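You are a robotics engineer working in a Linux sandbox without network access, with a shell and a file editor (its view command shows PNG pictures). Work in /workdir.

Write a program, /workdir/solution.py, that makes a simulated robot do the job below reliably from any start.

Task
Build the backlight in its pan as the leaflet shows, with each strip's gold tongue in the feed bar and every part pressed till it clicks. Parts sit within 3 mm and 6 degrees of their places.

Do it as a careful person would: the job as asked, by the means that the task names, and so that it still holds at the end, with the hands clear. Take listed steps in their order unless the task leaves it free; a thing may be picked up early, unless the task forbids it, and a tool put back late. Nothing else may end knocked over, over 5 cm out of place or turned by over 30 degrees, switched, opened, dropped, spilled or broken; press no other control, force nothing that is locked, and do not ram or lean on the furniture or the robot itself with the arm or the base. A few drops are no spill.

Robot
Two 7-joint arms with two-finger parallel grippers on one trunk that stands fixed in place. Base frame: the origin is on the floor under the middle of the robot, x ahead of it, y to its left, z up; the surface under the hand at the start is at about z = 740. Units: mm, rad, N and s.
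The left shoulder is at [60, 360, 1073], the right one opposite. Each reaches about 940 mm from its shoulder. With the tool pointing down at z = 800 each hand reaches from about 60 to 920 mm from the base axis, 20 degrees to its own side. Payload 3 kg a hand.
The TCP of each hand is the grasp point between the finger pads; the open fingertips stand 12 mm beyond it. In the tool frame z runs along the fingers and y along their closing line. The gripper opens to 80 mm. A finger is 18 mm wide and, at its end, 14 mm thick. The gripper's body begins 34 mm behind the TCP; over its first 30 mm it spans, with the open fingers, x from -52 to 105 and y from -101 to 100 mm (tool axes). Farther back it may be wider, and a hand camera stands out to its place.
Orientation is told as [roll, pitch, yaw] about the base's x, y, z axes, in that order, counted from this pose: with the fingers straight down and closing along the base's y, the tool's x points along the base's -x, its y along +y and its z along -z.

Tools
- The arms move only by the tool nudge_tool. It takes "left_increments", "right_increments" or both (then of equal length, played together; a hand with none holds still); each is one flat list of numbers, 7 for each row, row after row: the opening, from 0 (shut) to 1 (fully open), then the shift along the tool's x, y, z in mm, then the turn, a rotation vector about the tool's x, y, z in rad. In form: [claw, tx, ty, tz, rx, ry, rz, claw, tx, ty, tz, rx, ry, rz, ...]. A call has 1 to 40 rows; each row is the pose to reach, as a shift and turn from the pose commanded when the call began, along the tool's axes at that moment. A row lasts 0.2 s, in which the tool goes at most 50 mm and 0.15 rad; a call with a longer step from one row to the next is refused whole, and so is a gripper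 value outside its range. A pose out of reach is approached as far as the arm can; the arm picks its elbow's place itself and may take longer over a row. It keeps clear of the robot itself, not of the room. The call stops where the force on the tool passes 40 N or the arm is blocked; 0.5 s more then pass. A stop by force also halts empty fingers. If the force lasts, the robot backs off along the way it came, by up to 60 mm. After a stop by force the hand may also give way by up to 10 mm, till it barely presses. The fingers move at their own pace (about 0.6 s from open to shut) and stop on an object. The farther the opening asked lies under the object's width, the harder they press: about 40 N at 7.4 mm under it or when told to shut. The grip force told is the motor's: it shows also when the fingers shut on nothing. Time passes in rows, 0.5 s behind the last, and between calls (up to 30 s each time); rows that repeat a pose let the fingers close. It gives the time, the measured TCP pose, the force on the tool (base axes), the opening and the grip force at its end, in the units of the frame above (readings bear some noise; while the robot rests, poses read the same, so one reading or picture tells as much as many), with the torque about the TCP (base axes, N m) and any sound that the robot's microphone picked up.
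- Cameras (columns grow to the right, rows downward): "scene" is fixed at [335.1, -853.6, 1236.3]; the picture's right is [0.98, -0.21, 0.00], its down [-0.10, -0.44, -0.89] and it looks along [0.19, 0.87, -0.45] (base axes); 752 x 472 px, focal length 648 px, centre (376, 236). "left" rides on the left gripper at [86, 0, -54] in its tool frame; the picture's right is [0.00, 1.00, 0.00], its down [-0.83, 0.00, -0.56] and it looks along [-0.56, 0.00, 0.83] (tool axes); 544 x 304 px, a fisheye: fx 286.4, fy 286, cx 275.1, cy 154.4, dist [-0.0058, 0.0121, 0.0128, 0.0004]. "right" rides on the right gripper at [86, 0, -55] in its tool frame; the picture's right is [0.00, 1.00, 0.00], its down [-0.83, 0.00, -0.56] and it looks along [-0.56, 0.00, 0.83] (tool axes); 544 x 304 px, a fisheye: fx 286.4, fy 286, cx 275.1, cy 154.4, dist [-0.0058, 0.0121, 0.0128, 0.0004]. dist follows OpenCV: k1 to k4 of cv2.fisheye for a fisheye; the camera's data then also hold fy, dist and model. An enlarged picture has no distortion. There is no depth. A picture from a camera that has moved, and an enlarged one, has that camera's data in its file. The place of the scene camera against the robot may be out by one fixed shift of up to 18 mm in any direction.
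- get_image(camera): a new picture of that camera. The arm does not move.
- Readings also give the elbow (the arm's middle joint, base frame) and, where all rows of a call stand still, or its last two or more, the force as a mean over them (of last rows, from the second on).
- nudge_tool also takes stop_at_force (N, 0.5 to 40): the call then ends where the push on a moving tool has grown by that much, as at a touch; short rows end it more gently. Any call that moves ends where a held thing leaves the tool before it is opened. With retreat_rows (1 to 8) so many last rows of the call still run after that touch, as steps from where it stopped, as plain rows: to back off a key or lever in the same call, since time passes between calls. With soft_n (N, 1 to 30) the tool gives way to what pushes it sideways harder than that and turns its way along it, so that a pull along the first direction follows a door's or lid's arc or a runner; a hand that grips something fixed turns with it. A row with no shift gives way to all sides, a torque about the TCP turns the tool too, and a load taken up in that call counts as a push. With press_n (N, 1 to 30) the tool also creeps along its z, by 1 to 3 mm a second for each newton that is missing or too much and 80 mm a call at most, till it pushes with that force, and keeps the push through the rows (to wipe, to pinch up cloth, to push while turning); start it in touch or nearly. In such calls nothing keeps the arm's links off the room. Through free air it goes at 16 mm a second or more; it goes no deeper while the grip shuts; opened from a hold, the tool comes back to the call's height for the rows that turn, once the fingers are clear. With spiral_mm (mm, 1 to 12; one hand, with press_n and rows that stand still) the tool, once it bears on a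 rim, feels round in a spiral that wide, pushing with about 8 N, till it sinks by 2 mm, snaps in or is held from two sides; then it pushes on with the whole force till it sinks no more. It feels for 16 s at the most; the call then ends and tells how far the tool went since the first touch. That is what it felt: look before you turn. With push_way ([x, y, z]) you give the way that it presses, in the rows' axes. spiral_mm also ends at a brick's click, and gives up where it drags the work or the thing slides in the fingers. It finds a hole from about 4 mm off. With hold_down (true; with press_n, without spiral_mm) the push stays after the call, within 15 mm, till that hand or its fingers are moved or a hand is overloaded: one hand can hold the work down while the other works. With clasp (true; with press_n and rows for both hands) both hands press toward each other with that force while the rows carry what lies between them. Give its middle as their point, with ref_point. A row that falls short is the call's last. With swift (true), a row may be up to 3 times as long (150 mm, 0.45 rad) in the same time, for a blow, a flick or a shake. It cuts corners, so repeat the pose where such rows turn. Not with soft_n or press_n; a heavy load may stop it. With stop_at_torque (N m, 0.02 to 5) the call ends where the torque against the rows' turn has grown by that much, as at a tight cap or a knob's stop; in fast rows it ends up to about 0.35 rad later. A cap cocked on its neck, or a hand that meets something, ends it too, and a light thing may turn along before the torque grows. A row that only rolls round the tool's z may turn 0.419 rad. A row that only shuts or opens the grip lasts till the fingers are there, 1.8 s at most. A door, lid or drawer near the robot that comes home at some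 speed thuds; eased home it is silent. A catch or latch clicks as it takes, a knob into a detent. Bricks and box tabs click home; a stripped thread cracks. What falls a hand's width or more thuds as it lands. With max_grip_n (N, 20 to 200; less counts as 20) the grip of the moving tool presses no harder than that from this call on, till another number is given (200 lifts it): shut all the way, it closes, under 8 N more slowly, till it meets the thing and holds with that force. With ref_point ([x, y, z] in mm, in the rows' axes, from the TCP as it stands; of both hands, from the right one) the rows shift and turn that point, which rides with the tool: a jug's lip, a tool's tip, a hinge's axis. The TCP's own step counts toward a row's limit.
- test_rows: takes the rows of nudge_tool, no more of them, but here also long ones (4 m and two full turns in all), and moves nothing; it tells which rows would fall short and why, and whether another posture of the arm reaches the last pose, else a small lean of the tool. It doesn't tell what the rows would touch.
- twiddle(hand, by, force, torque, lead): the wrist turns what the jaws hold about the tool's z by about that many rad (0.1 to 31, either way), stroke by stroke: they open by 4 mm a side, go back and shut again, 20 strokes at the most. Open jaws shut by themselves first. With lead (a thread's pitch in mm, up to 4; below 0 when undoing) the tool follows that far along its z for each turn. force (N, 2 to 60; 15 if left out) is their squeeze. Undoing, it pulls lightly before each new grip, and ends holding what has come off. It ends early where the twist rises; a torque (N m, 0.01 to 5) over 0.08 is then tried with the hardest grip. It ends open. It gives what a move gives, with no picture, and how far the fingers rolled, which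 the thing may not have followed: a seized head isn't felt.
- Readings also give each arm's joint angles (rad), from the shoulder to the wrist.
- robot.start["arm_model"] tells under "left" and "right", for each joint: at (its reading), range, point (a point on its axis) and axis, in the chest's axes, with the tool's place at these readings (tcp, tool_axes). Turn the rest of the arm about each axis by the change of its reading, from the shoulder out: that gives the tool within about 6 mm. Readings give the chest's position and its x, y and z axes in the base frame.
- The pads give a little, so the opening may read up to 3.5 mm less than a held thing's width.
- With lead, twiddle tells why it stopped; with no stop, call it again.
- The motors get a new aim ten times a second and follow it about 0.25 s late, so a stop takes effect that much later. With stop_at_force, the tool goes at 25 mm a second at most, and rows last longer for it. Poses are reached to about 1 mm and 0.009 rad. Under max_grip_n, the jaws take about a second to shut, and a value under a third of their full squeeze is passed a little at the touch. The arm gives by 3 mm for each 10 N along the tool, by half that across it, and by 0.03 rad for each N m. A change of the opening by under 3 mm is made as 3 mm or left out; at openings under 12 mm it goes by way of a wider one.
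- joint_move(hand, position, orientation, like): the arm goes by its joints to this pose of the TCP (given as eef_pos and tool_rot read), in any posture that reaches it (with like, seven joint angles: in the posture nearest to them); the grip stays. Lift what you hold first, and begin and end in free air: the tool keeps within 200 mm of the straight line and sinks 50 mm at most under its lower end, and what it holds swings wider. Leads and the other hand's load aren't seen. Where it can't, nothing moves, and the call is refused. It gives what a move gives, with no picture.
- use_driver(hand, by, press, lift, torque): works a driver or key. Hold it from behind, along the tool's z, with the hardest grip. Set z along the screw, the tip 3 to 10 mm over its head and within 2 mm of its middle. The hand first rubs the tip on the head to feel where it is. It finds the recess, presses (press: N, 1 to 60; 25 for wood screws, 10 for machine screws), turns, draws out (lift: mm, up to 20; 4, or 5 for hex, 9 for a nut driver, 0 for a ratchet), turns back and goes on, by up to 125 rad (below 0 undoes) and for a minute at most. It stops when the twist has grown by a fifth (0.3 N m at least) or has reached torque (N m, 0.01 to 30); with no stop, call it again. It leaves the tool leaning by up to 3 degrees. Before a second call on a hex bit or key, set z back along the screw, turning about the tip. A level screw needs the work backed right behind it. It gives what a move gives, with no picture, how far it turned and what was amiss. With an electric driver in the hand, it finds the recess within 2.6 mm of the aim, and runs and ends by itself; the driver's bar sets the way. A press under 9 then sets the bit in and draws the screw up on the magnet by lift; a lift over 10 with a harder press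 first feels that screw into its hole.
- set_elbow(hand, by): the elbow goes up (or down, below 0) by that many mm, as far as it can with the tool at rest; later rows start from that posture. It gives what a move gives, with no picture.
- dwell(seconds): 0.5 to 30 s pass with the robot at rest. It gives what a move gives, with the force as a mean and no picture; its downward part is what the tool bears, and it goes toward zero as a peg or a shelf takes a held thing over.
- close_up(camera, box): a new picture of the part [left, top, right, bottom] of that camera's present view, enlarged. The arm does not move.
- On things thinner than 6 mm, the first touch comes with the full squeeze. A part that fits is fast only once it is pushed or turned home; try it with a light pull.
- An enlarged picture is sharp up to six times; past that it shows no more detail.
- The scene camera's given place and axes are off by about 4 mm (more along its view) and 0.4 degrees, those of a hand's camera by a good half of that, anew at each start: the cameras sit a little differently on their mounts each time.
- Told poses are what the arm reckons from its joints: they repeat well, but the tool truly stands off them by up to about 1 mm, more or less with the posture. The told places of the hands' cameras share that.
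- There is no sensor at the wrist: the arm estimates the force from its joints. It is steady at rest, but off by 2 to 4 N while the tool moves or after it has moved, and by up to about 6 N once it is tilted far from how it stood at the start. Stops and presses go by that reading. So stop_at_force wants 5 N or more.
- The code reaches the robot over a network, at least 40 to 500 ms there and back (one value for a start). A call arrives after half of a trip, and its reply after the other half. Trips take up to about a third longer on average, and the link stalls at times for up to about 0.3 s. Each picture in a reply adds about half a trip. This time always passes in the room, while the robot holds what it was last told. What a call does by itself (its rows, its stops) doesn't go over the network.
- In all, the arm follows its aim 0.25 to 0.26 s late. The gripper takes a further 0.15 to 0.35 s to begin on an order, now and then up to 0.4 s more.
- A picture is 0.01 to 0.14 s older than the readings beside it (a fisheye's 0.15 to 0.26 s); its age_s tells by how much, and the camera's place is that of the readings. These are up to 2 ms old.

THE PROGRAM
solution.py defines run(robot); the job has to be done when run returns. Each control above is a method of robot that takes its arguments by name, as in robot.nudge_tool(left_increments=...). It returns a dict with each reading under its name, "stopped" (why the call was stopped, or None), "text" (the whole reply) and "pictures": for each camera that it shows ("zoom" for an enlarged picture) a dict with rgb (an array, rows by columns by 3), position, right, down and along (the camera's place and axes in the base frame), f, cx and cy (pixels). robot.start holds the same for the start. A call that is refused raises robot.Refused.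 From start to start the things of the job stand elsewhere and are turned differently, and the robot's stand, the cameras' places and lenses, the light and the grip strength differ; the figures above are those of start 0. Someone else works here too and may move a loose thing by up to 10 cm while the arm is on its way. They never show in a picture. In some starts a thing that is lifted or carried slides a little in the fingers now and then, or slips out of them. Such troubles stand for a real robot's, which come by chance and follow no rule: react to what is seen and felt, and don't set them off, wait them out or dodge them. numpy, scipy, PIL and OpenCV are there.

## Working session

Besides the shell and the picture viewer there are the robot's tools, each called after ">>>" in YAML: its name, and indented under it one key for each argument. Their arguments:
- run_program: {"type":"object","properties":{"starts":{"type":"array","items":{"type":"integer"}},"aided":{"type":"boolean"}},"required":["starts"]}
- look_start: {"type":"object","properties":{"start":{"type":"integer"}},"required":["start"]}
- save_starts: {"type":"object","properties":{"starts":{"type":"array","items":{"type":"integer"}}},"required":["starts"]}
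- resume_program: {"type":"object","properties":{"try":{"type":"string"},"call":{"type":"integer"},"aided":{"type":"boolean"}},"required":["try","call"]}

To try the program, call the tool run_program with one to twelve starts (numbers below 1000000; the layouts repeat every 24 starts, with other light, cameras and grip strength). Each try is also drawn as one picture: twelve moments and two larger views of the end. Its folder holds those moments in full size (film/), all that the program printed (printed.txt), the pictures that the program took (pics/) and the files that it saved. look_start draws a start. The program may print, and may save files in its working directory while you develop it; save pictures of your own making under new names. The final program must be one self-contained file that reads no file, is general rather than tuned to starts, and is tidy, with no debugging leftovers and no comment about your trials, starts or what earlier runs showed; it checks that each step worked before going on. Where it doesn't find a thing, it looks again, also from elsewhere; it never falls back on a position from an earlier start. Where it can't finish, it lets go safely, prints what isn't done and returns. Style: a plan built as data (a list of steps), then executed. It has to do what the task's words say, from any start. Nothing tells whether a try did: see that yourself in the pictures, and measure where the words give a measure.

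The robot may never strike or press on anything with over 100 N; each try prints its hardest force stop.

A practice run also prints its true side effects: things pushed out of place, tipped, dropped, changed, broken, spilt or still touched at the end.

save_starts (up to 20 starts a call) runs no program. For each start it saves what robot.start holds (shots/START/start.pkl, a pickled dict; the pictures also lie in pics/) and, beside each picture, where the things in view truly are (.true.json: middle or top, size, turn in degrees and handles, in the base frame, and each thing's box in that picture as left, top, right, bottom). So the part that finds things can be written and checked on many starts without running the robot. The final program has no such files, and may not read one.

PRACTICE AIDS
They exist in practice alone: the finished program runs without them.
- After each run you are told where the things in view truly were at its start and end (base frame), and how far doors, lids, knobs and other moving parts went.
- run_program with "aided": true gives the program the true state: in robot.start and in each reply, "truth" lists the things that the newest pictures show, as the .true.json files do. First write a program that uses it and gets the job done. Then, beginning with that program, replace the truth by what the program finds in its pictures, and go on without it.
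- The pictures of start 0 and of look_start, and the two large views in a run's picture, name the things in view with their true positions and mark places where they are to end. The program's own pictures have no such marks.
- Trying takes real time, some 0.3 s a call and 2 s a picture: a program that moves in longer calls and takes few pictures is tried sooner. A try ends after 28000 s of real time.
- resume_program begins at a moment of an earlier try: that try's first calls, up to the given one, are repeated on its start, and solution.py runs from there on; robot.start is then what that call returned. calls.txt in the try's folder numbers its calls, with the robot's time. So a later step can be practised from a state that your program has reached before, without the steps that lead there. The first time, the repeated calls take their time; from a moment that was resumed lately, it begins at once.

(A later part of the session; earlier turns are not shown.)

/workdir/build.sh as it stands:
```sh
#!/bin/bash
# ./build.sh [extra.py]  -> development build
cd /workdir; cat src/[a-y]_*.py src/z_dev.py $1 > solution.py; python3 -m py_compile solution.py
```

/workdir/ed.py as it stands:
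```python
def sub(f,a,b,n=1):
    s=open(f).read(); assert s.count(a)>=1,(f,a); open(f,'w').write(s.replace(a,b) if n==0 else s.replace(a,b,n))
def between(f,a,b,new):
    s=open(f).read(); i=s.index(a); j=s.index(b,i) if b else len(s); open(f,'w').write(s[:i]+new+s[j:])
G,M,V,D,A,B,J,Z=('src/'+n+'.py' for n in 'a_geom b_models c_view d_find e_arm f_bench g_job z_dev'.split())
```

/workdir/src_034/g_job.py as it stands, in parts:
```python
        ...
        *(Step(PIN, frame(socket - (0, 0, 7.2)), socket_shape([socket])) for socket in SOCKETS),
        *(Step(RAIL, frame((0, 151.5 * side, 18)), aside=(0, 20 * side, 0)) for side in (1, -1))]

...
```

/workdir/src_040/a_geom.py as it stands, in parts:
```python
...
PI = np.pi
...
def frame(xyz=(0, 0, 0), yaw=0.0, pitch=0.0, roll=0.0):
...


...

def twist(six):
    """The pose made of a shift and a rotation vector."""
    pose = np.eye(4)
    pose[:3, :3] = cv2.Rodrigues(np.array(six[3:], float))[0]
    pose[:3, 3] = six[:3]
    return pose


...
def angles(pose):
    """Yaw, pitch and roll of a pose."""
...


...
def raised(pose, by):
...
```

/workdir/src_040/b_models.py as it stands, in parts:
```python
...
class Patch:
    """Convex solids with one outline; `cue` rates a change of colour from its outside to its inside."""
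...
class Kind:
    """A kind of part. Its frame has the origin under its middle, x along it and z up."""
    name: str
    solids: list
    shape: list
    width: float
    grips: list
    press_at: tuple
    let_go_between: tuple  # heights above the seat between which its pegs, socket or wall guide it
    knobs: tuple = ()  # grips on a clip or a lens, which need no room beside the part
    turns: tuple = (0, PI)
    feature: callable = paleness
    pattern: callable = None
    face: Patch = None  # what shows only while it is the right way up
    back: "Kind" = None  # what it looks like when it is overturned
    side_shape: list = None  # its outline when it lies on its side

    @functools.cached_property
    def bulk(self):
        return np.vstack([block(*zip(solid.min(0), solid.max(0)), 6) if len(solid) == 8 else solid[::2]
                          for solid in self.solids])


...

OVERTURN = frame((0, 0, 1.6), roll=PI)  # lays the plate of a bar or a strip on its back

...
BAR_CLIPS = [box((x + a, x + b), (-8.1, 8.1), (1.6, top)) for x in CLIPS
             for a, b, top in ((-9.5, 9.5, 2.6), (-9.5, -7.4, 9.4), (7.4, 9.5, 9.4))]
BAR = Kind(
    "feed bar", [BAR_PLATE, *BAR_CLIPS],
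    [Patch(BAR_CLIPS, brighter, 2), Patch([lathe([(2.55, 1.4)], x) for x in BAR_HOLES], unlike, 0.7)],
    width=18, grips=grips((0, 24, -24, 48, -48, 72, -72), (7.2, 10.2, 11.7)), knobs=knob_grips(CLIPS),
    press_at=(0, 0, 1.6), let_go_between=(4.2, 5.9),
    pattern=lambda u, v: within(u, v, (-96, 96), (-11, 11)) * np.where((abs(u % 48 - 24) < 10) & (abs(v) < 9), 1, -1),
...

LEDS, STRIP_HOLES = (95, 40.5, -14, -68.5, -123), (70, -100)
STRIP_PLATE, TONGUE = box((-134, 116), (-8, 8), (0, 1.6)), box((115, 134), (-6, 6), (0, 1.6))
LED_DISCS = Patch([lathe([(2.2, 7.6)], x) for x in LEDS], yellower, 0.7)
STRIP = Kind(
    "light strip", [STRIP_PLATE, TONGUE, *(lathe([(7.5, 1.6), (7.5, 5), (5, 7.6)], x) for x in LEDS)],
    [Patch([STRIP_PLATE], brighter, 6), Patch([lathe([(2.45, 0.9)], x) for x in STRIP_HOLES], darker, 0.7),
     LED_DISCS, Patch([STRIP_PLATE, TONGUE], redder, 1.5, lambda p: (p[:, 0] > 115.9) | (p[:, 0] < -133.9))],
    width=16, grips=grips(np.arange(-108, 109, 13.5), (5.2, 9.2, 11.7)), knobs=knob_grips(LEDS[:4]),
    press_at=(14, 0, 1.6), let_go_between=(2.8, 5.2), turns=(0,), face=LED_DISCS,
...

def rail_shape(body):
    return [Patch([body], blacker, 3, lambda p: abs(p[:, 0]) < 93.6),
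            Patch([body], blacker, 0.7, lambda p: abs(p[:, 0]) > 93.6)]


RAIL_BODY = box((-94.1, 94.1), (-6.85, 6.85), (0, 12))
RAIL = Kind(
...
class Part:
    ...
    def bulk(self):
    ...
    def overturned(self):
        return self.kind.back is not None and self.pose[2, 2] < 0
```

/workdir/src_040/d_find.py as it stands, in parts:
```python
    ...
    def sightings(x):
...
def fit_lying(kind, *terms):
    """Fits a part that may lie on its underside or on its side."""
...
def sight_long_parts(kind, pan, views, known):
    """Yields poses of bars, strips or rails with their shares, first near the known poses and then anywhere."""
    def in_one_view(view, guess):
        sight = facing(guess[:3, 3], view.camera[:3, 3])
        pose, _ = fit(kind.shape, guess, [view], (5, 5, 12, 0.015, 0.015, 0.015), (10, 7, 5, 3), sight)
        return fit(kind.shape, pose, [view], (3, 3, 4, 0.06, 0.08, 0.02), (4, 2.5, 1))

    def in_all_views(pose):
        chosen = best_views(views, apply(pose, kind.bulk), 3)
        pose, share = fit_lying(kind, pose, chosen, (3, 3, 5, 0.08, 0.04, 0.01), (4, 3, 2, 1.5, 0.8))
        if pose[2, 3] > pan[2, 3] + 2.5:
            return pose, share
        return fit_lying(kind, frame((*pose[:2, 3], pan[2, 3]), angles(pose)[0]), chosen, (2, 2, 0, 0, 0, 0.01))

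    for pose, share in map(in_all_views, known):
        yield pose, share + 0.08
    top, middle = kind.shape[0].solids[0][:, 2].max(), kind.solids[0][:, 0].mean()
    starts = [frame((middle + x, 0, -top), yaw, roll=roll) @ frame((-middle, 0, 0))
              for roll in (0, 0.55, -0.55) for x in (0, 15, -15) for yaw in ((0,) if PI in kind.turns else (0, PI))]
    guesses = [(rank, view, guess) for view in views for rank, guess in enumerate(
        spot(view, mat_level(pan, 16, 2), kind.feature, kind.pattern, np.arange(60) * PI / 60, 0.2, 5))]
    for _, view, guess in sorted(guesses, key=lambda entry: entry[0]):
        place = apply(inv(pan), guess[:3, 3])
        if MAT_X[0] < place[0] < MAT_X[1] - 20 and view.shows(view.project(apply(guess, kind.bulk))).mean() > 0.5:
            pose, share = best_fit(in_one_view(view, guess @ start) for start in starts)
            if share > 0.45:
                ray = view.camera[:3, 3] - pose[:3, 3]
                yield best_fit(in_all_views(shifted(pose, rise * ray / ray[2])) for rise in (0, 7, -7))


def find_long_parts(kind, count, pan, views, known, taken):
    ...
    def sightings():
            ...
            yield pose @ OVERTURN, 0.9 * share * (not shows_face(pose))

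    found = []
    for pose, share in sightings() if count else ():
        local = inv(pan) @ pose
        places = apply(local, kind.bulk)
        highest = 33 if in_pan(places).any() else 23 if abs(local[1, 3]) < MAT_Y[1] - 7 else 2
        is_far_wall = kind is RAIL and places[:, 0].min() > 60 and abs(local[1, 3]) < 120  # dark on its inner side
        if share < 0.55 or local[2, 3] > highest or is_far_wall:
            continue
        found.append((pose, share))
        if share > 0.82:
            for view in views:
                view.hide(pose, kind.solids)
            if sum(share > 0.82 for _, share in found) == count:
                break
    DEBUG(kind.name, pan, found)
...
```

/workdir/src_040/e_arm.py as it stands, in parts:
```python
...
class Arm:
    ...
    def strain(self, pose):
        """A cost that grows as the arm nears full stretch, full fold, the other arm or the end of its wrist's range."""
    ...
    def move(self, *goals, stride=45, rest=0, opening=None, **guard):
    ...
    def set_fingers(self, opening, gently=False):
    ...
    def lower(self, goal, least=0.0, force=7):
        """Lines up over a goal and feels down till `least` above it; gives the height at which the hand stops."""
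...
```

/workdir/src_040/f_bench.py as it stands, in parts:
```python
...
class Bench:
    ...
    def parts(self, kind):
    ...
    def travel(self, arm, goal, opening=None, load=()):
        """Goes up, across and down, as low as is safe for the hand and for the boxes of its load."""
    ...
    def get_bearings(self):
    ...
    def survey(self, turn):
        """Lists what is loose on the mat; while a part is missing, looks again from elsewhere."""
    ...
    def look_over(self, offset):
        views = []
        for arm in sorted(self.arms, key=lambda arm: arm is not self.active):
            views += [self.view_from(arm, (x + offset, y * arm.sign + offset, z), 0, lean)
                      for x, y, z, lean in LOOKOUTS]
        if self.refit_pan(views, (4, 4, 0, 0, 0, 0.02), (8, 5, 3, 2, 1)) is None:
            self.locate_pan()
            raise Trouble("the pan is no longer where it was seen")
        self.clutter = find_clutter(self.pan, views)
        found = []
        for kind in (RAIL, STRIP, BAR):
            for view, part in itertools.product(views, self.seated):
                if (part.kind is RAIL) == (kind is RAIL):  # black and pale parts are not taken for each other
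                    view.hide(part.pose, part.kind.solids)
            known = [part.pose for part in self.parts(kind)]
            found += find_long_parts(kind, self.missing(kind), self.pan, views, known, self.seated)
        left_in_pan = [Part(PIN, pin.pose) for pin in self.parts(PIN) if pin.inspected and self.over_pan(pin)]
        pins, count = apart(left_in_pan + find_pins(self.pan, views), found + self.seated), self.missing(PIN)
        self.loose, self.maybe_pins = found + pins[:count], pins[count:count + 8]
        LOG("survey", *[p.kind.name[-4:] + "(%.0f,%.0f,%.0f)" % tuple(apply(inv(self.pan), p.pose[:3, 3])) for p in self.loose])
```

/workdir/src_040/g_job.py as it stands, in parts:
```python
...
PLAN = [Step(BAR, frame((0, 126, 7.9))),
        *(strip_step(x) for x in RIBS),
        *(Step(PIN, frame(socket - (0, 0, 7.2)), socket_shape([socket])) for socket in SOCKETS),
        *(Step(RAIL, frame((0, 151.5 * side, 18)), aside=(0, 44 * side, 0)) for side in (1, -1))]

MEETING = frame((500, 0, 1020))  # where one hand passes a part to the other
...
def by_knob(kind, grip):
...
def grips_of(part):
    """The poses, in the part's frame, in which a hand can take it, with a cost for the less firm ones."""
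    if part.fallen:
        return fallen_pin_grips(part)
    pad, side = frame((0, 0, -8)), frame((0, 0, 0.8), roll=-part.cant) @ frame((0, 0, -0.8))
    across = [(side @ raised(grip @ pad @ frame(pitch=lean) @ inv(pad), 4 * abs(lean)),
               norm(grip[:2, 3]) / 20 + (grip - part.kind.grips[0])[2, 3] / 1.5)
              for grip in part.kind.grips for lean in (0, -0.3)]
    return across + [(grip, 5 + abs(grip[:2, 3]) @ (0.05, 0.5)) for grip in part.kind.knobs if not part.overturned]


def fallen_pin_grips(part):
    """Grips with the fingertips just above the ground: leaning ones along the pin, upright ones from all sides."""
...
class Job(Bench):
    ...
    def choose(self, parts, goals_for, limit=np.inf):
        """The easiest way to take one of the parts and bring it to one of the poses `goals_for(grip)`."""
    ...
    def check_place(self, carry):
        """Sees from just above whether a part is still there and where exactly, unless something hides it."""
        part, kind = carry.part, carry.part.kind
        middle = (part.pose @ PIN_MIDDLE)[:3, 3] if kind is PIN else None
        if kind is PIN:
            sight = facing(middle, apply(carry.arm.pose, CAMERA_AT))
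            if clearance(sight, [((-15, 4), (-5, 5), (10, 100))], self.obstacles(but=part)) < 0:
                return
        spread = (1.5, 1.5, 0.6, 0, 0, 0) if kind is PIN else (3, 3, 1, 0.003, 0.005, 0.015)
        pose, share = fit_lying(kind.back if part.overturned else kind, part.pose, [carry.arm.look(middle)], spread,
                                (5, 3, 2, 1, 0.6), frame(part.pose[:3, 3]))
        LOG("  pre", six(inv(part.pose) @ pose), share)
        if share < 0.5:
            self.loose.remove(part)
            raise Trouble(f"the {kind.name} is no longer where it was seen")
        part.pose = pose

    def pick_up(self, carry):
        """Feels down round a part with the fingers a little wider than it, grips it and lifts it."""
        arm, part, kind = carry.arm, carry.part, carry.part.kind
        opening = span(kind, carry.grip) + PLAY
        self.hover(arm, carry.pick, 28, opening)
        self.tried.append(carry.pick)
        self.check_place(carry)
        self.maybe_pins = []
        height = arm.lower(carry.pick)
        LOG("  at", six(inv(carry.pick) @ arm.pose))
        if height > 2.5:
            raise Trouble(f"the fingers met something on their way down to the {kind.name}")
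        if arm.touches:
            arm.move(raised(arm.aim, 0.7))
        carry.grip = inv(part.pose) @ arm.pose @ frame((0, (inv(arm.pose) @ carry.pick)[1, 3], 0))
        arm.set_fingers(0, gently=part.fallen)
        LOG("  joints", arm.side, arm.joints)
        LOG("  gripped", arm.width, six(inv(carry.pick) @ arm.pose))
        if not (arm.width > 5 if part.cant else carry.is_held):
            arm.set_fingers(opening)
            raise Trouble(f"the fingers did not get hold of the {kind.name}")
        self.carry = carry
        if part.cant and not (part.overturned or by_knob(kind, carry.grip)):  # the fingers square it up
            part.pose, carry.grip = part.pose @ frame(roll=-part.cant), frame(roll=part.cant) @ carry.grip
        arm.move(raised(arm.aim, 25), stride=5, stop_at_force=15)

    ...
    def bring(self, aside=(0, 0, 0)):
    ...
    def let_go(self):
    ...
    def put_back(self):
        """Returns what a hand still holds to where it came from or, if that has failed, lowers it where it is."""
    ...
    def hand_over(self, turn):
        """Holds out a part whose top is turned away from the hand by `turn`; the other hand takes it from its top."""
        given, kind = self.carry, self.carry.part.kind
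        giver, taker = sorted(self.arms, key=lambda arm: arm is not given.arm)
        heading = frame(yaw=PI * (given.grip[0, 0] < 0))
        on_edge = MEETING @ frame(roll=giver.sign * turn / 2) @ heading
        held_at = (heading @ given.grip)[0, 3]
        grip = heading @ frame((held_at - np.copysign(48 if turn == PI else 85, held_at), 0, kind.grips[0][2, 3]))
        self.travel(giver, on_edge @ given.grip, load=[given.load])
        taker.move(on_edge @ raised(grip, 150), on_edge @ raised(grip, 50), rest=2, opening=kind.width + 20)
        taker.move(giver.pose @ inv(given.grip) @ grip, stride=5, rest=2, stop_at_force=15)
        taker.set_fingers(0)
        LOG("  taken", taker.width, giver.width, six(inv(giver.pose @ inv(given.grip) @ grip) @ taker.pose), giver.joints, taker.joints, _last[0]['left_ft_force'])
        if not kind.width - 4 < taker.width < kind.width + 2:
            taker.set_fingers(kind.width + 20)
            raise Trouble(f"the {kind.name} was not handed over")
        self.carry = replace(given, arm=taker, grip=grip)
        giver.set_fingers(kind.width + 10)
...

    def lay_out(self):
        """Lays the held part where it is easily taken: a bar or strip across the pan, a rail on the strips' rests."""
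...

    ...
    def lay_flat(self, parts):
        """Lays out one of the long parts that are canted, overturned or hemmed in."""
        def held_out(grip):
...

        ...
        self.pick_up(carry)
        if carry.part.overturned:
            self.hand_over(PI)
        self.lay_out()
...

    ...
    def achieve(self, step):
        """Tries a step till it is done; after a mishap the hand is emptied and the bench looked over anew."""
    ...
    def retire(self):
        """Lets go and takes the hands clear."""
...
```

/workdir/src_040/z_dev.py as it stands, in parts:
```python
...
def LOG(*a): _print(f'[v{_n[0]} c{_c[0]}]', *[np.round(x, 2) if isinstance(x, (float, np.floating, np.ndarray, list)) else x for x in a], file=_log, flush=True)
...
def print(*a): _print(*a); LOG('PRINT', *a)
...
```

View /workdir/pics/a.png

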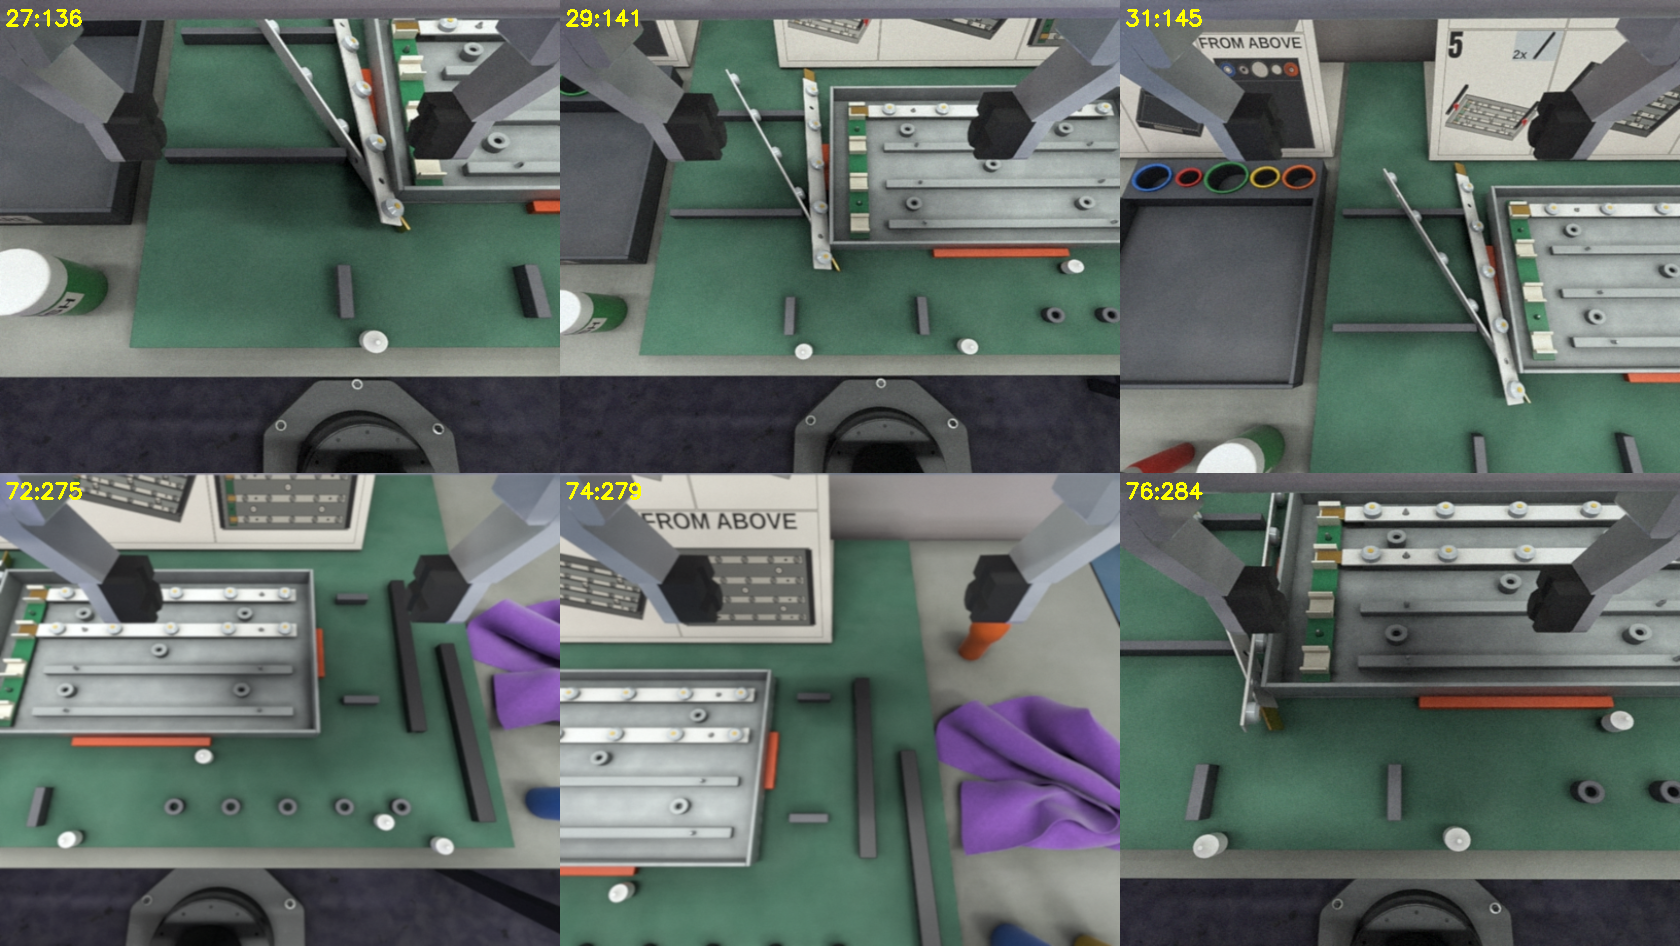

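```bash
cd /workdir && cat > p1.py <<'E'
from ed import *
sub(J,'aside=(0, 44 * side, 0)','aside=(0, 20 * side, 0)')
sub(M,'abs(p[:, 0]) < 93.6','abs(p[:, 0]) < 93.3'); sub(M,'abs(p[:, 0]) > 93.6','abs(p[:, 0]) > 93.3'); sub(M,'(-94.1, 94.1)','(-93.8, 93.8)',0)
sub(M,'''    side_shape: list = None''','''    edgewise: "Kind" = None  # what it looks like and how it is taken when it stands on a long edge
    rolls: tuple = (0, 0.55, -0.55)  # by which it may be turned about its length with that look
    side_shape: list = None''')
sub(M,'''OVERTURN =''','''def edgewise(kind, places, shape):
    """A bar or strip on its edge is taken over a clip or lens, at one of the places along it."""
    middle = kind.bulk[:, 2].max() / 2
    return replace(kind, shape=shape, rolls=(1.68, -1.68),
                   grips=[frame((x, 0, middle), roll=roll) @ grip for x in places for roll in (PI / 2, -PI / 2)
                          for grip in grips((0,), (5.7, 8.7))])


OVERTURN =''')
sub(M,'''
LEDS, STRIP_HOLES''','''BAR.edgewise = edgewise(BAR, (16, -16, 32, -32, 64, -64, 80, -80),
                        [Patch(BAR_CLIPS, redder, 2), Patch(BAR.solids, greener, 3, lambda p: p[:, 2] < 1.7)])

LEDS, STRIP_HOLES''')
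sub(M,'''

def rail_shape''','''STRIP.edgewise = edgewise(STRIP, LEDS, [Patch(STRIP.solids, paler, 6, lambda p: p[:, 2] < 1.7), STRIP.shape[-1],
                                        Patch(STRIP.solids, paler, 1.2, lambda p: p[:, 2] > 2.2)])


def rail_shape''')
sub(M,'''        return self.kind.back is not None and self.pose[2, 2] < 0
''','''        return self.kind.back is not None and self.pose[2, 2] < -0.5

    @property
    def on_edge(self):
        return self.kind.edgewise is not None and abs(self.pose[2, 2]) <= 0.5

    @property
    def look(self):
        return self.kind.edgewise if self.on_edge else self.kind.back if self.overturned else self.kind
''')
sub(G,'''def twist(six)''','''def levelled(pose):
    """The frame with the place and the heading of a pose, but upright."""
    return frame(pose[:3, 3], angles(pose)[0])


def twist(six)''')
sub(D,'(3, 3, 4, 0.06, 0.08, 0.02), (4, 2.5, 1))','(3, 3, 4, 0.06, 0.08, 0.02), (4, 2.5, 1), levelled(pose))')
sub(D,'''        pose, share = fit_lying(kind, pose, chosen, (3, 3, 5, 0.08, 0.04, 0.01), (4, 3, 2, 1.5, 0.8))''','''        pose, share = fit_lying(kind, pose, chosen, (3, 3, 5, 0.08, 0.04, 0.01), (4, 3, 2, 1.5, 0.8), levelled(pose))''')
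sub(D,'for roll in (0, 0.55, -0.55) for x','for roll in kind.rolls for x')
sub(D,'''
    found = []
    for pose, share in sightings()''','''        for pose, share in sight_long_parts(kind.edgewise, pan, views, []) if kind.edgewise else ():
            yield pose, 0.85 * share * Part(kind, pose).on_edge

    found = []
    for pose, share in sightings()''')
sub(D,'local[2, 3] > highest or','local[2, 3] - 7 * abs(local[2, 1]) > highest or')
sub(J,'''        return fallen_pin_grips(part)
''','''        return fallen_pin_grips(part)
    if part.on_edge:
        upright = [inv(part.pose) @ levelled(part.pose @ grip) for grip in part.look.grips if (part.pose @ grip)[2, 2] > 0]
        return [(grip, abs(grip[:2, 3]) @ (0.05, 0.5)) for grip in upright]
''')
sub(J,'''        pose, share = fit_lying(kind.back if part.overturned else kind, part.pose, [carry.arm.look(middle)], spread,
                                (5, 3, 2, 1, 0.6), frame(part.pose[:3, 3]))''','''        pose, share = fit_lying(part.look, part.pose, [carry.arm.look(middle)], spread, (5, 3, 2, 1, 0.6),
                                frame(part.pose[:3, 3]))''')
sub(J,'''            part.pose, carry.grip = part.pose @ frame(roll=-part.cant), frame(roll=part.cant) @ carry.grip
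''','''            skew = part.cant - np.copysign(PI / 2, part.cant) * (arm.width < 9.5)
            part.pose, carry.grip = part.pose @ frame(roll=-skew), frame(roll=skew) @ carry.grip
''')
sub(J,'''    def lay_out(self):''','''    def turn_face_up(self):
        """Passes a bar or strip from hand to hand till it is held from its top."""
        part = self.carry.part
        faces_away = part.on_edge and self.carry.grip[2, 1] * self.carry.arm.sign > 0
        if faces_away:  # the other hand only gets at its back
            self.carry.grip = OVERTURN @ self.carry.grip
            self.hand_over(PI / 2)
            self.carry.grip = OVERTURN @ self.carry.grip
        self.hand_over(PI if faces_away or part.overturned else PI / 2)

    def lay_out(self):''')
sub(J,'''        if carry.part.overturned:
            self.hand_over(PI)''','''        if carry.part.overturned or carry.part.on_edge:
            self.turn_face_up()''')
sub(J,'that are canted, overturned or hemmed in','that are canted, on edge, overturned or hemmed in')
sub(J,'on_edge = MEETING','offered = MEETING'); sub(J,'self.travel(giver, on_edge @','self.travel(giver, offered @'); sub(J,'taker.move(on_edge @ raised(grip, 150), on_edge @','taker.move(offered @ raised(grip, 150), offered @')
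E
python p1.py
cat > x_edge.py <<'E'

def stand_on_edge(job, kind, spot, flip):
    x0 = 40.5 if kind is STRIP else 16
    def goals(grip):
        return [MEETING @ inv(grip)] if abs(grip[0, 3] - (-40.5 if kind is STRIP else -72)) < 3 and grip[2, 2] > .99 and not by_knob(kind, grip) else []
    given = job.choose([p for p in job.parts(kind) if not p.cant], goals)
    job.pick_up(given)
    giver, taker = sorted(job.arms, key=lambda arm: arm is not given.arm)
    heading = frame(yaw=PI * (given.grip[0, 0] < 0))
    offered = MEETING @ frame(roll=-giver.sign * PI / 4) @ heading
    mid = kind.bulk[:, 2].max() / 2
    grip = frame((x0, 0, mid)) @ heading @ frame(roll=giver.sign * PI / 2) @ frame((0, 0, 7.5))
    job.travel(giver, offered @ given.grip, load=[given.load])
    taker.move(offered @ grip @ frame((0, 0, 150)), offered @ grip @ frame((0, 0, 50)), rest=2, opening=30)
    taker.move(giver.pose @ inv(given.grip) @ grip, stride=5, rest=2, stop_at_force=15)
    taker.set_fingers(0); LOG('  edge taken', taker.width)
    giver.set_fingers(30); giver.move(giver.aim @ frame((0, 0, 120)))
    c = job.carry = replace(given, arm=taker, grip=grip)
    along = (inv(grip))[0, 3]
    hands = [job.pan @ spot @ frame(yaw=t) @ frame((-along, 0, kind.width / 2 + 7.5)) for t in (0, PI)]
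    hands.sort(key=taker.strain)
    hand = hands[1] if flip and taker.strain(hands[1]) < 2 else hands[0]
    c.goal = hand @ inv(grip); c.part.pose = c.goal.copy()
    job.bring(); h = taker.lower(c.put, -4)
    c.goal = taker.pose @ inv(grip); L = inv(job.pan) @ c.goal
    LOG('EDGE', kind.name, L[:3, 3], angles(L), h)
    job.let_go()

def _run(robot):
    job = Job(robot, PLAN)
    job.get_bearings(); job.survey(0)
    rng = np.random.default_rng(int(abs(job.arms[0].mount[0, 3] * 1000)))
    u = rng.uniform
    outside = [frame((u(-30, 10), u(215, 240), 12), u(-.4, .4)), frame((u(-40, 10), 171, 0), 0), frame((u(-135, -125), u(-30, 60), 0), PI / 2 + u(-.05, .05)),
               frame((u(-30, 10), -u(190, 200), 12), u(-.1, .1))]
    inside = [frame((u(-10, 10), u(-80, 80), 26), u(-.4, .4)), frame((u(-20, 20), u(-10, 10), 11.5), PI / 2 + u(-.45, .45)), frame((rng.choice([-36, 36, -12, 12]), 0, 3), PI / 2)]
    bars = [frame((u(-5, 5), u(20, 50), 11.3), u(-.3, .3)), frame((u(-135, -125), u(100, 160), 0), PI / 2), frame((u(-30, 30), u(-30, 30), 11.3), PI / 2 + u(-.6, .6))]
    o = rng.integers(4)
    if rng.random() < .4:
        b = rng.integers(3); o = 0 if b == 1 and o == 2 else o
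        todo = [(STRIP, outside[o]), (BAR, bars[b])]
    else:
        job.achieve(PLAN[0]); todo = [(STRIP, inside[rng.integers(3)]), (STRIP, outside[o])]
    for kind, spot in todo:
        try: stand_on_edge(job, kind, spot, rng.random() < .5)
        except Exception as e: print('SETUP', repr(e)); job.put_back()
    job.loose = []; LOG('SETUP DONE')
    undone = list(itertools.dropwhile(job.achieve, PLAN[len(job.done):5]))
    job.retire(); print('undone', len(undone))
ATTEMPTS = 3
E
./build.sh x_edge.py
```

```text
(no output)
```

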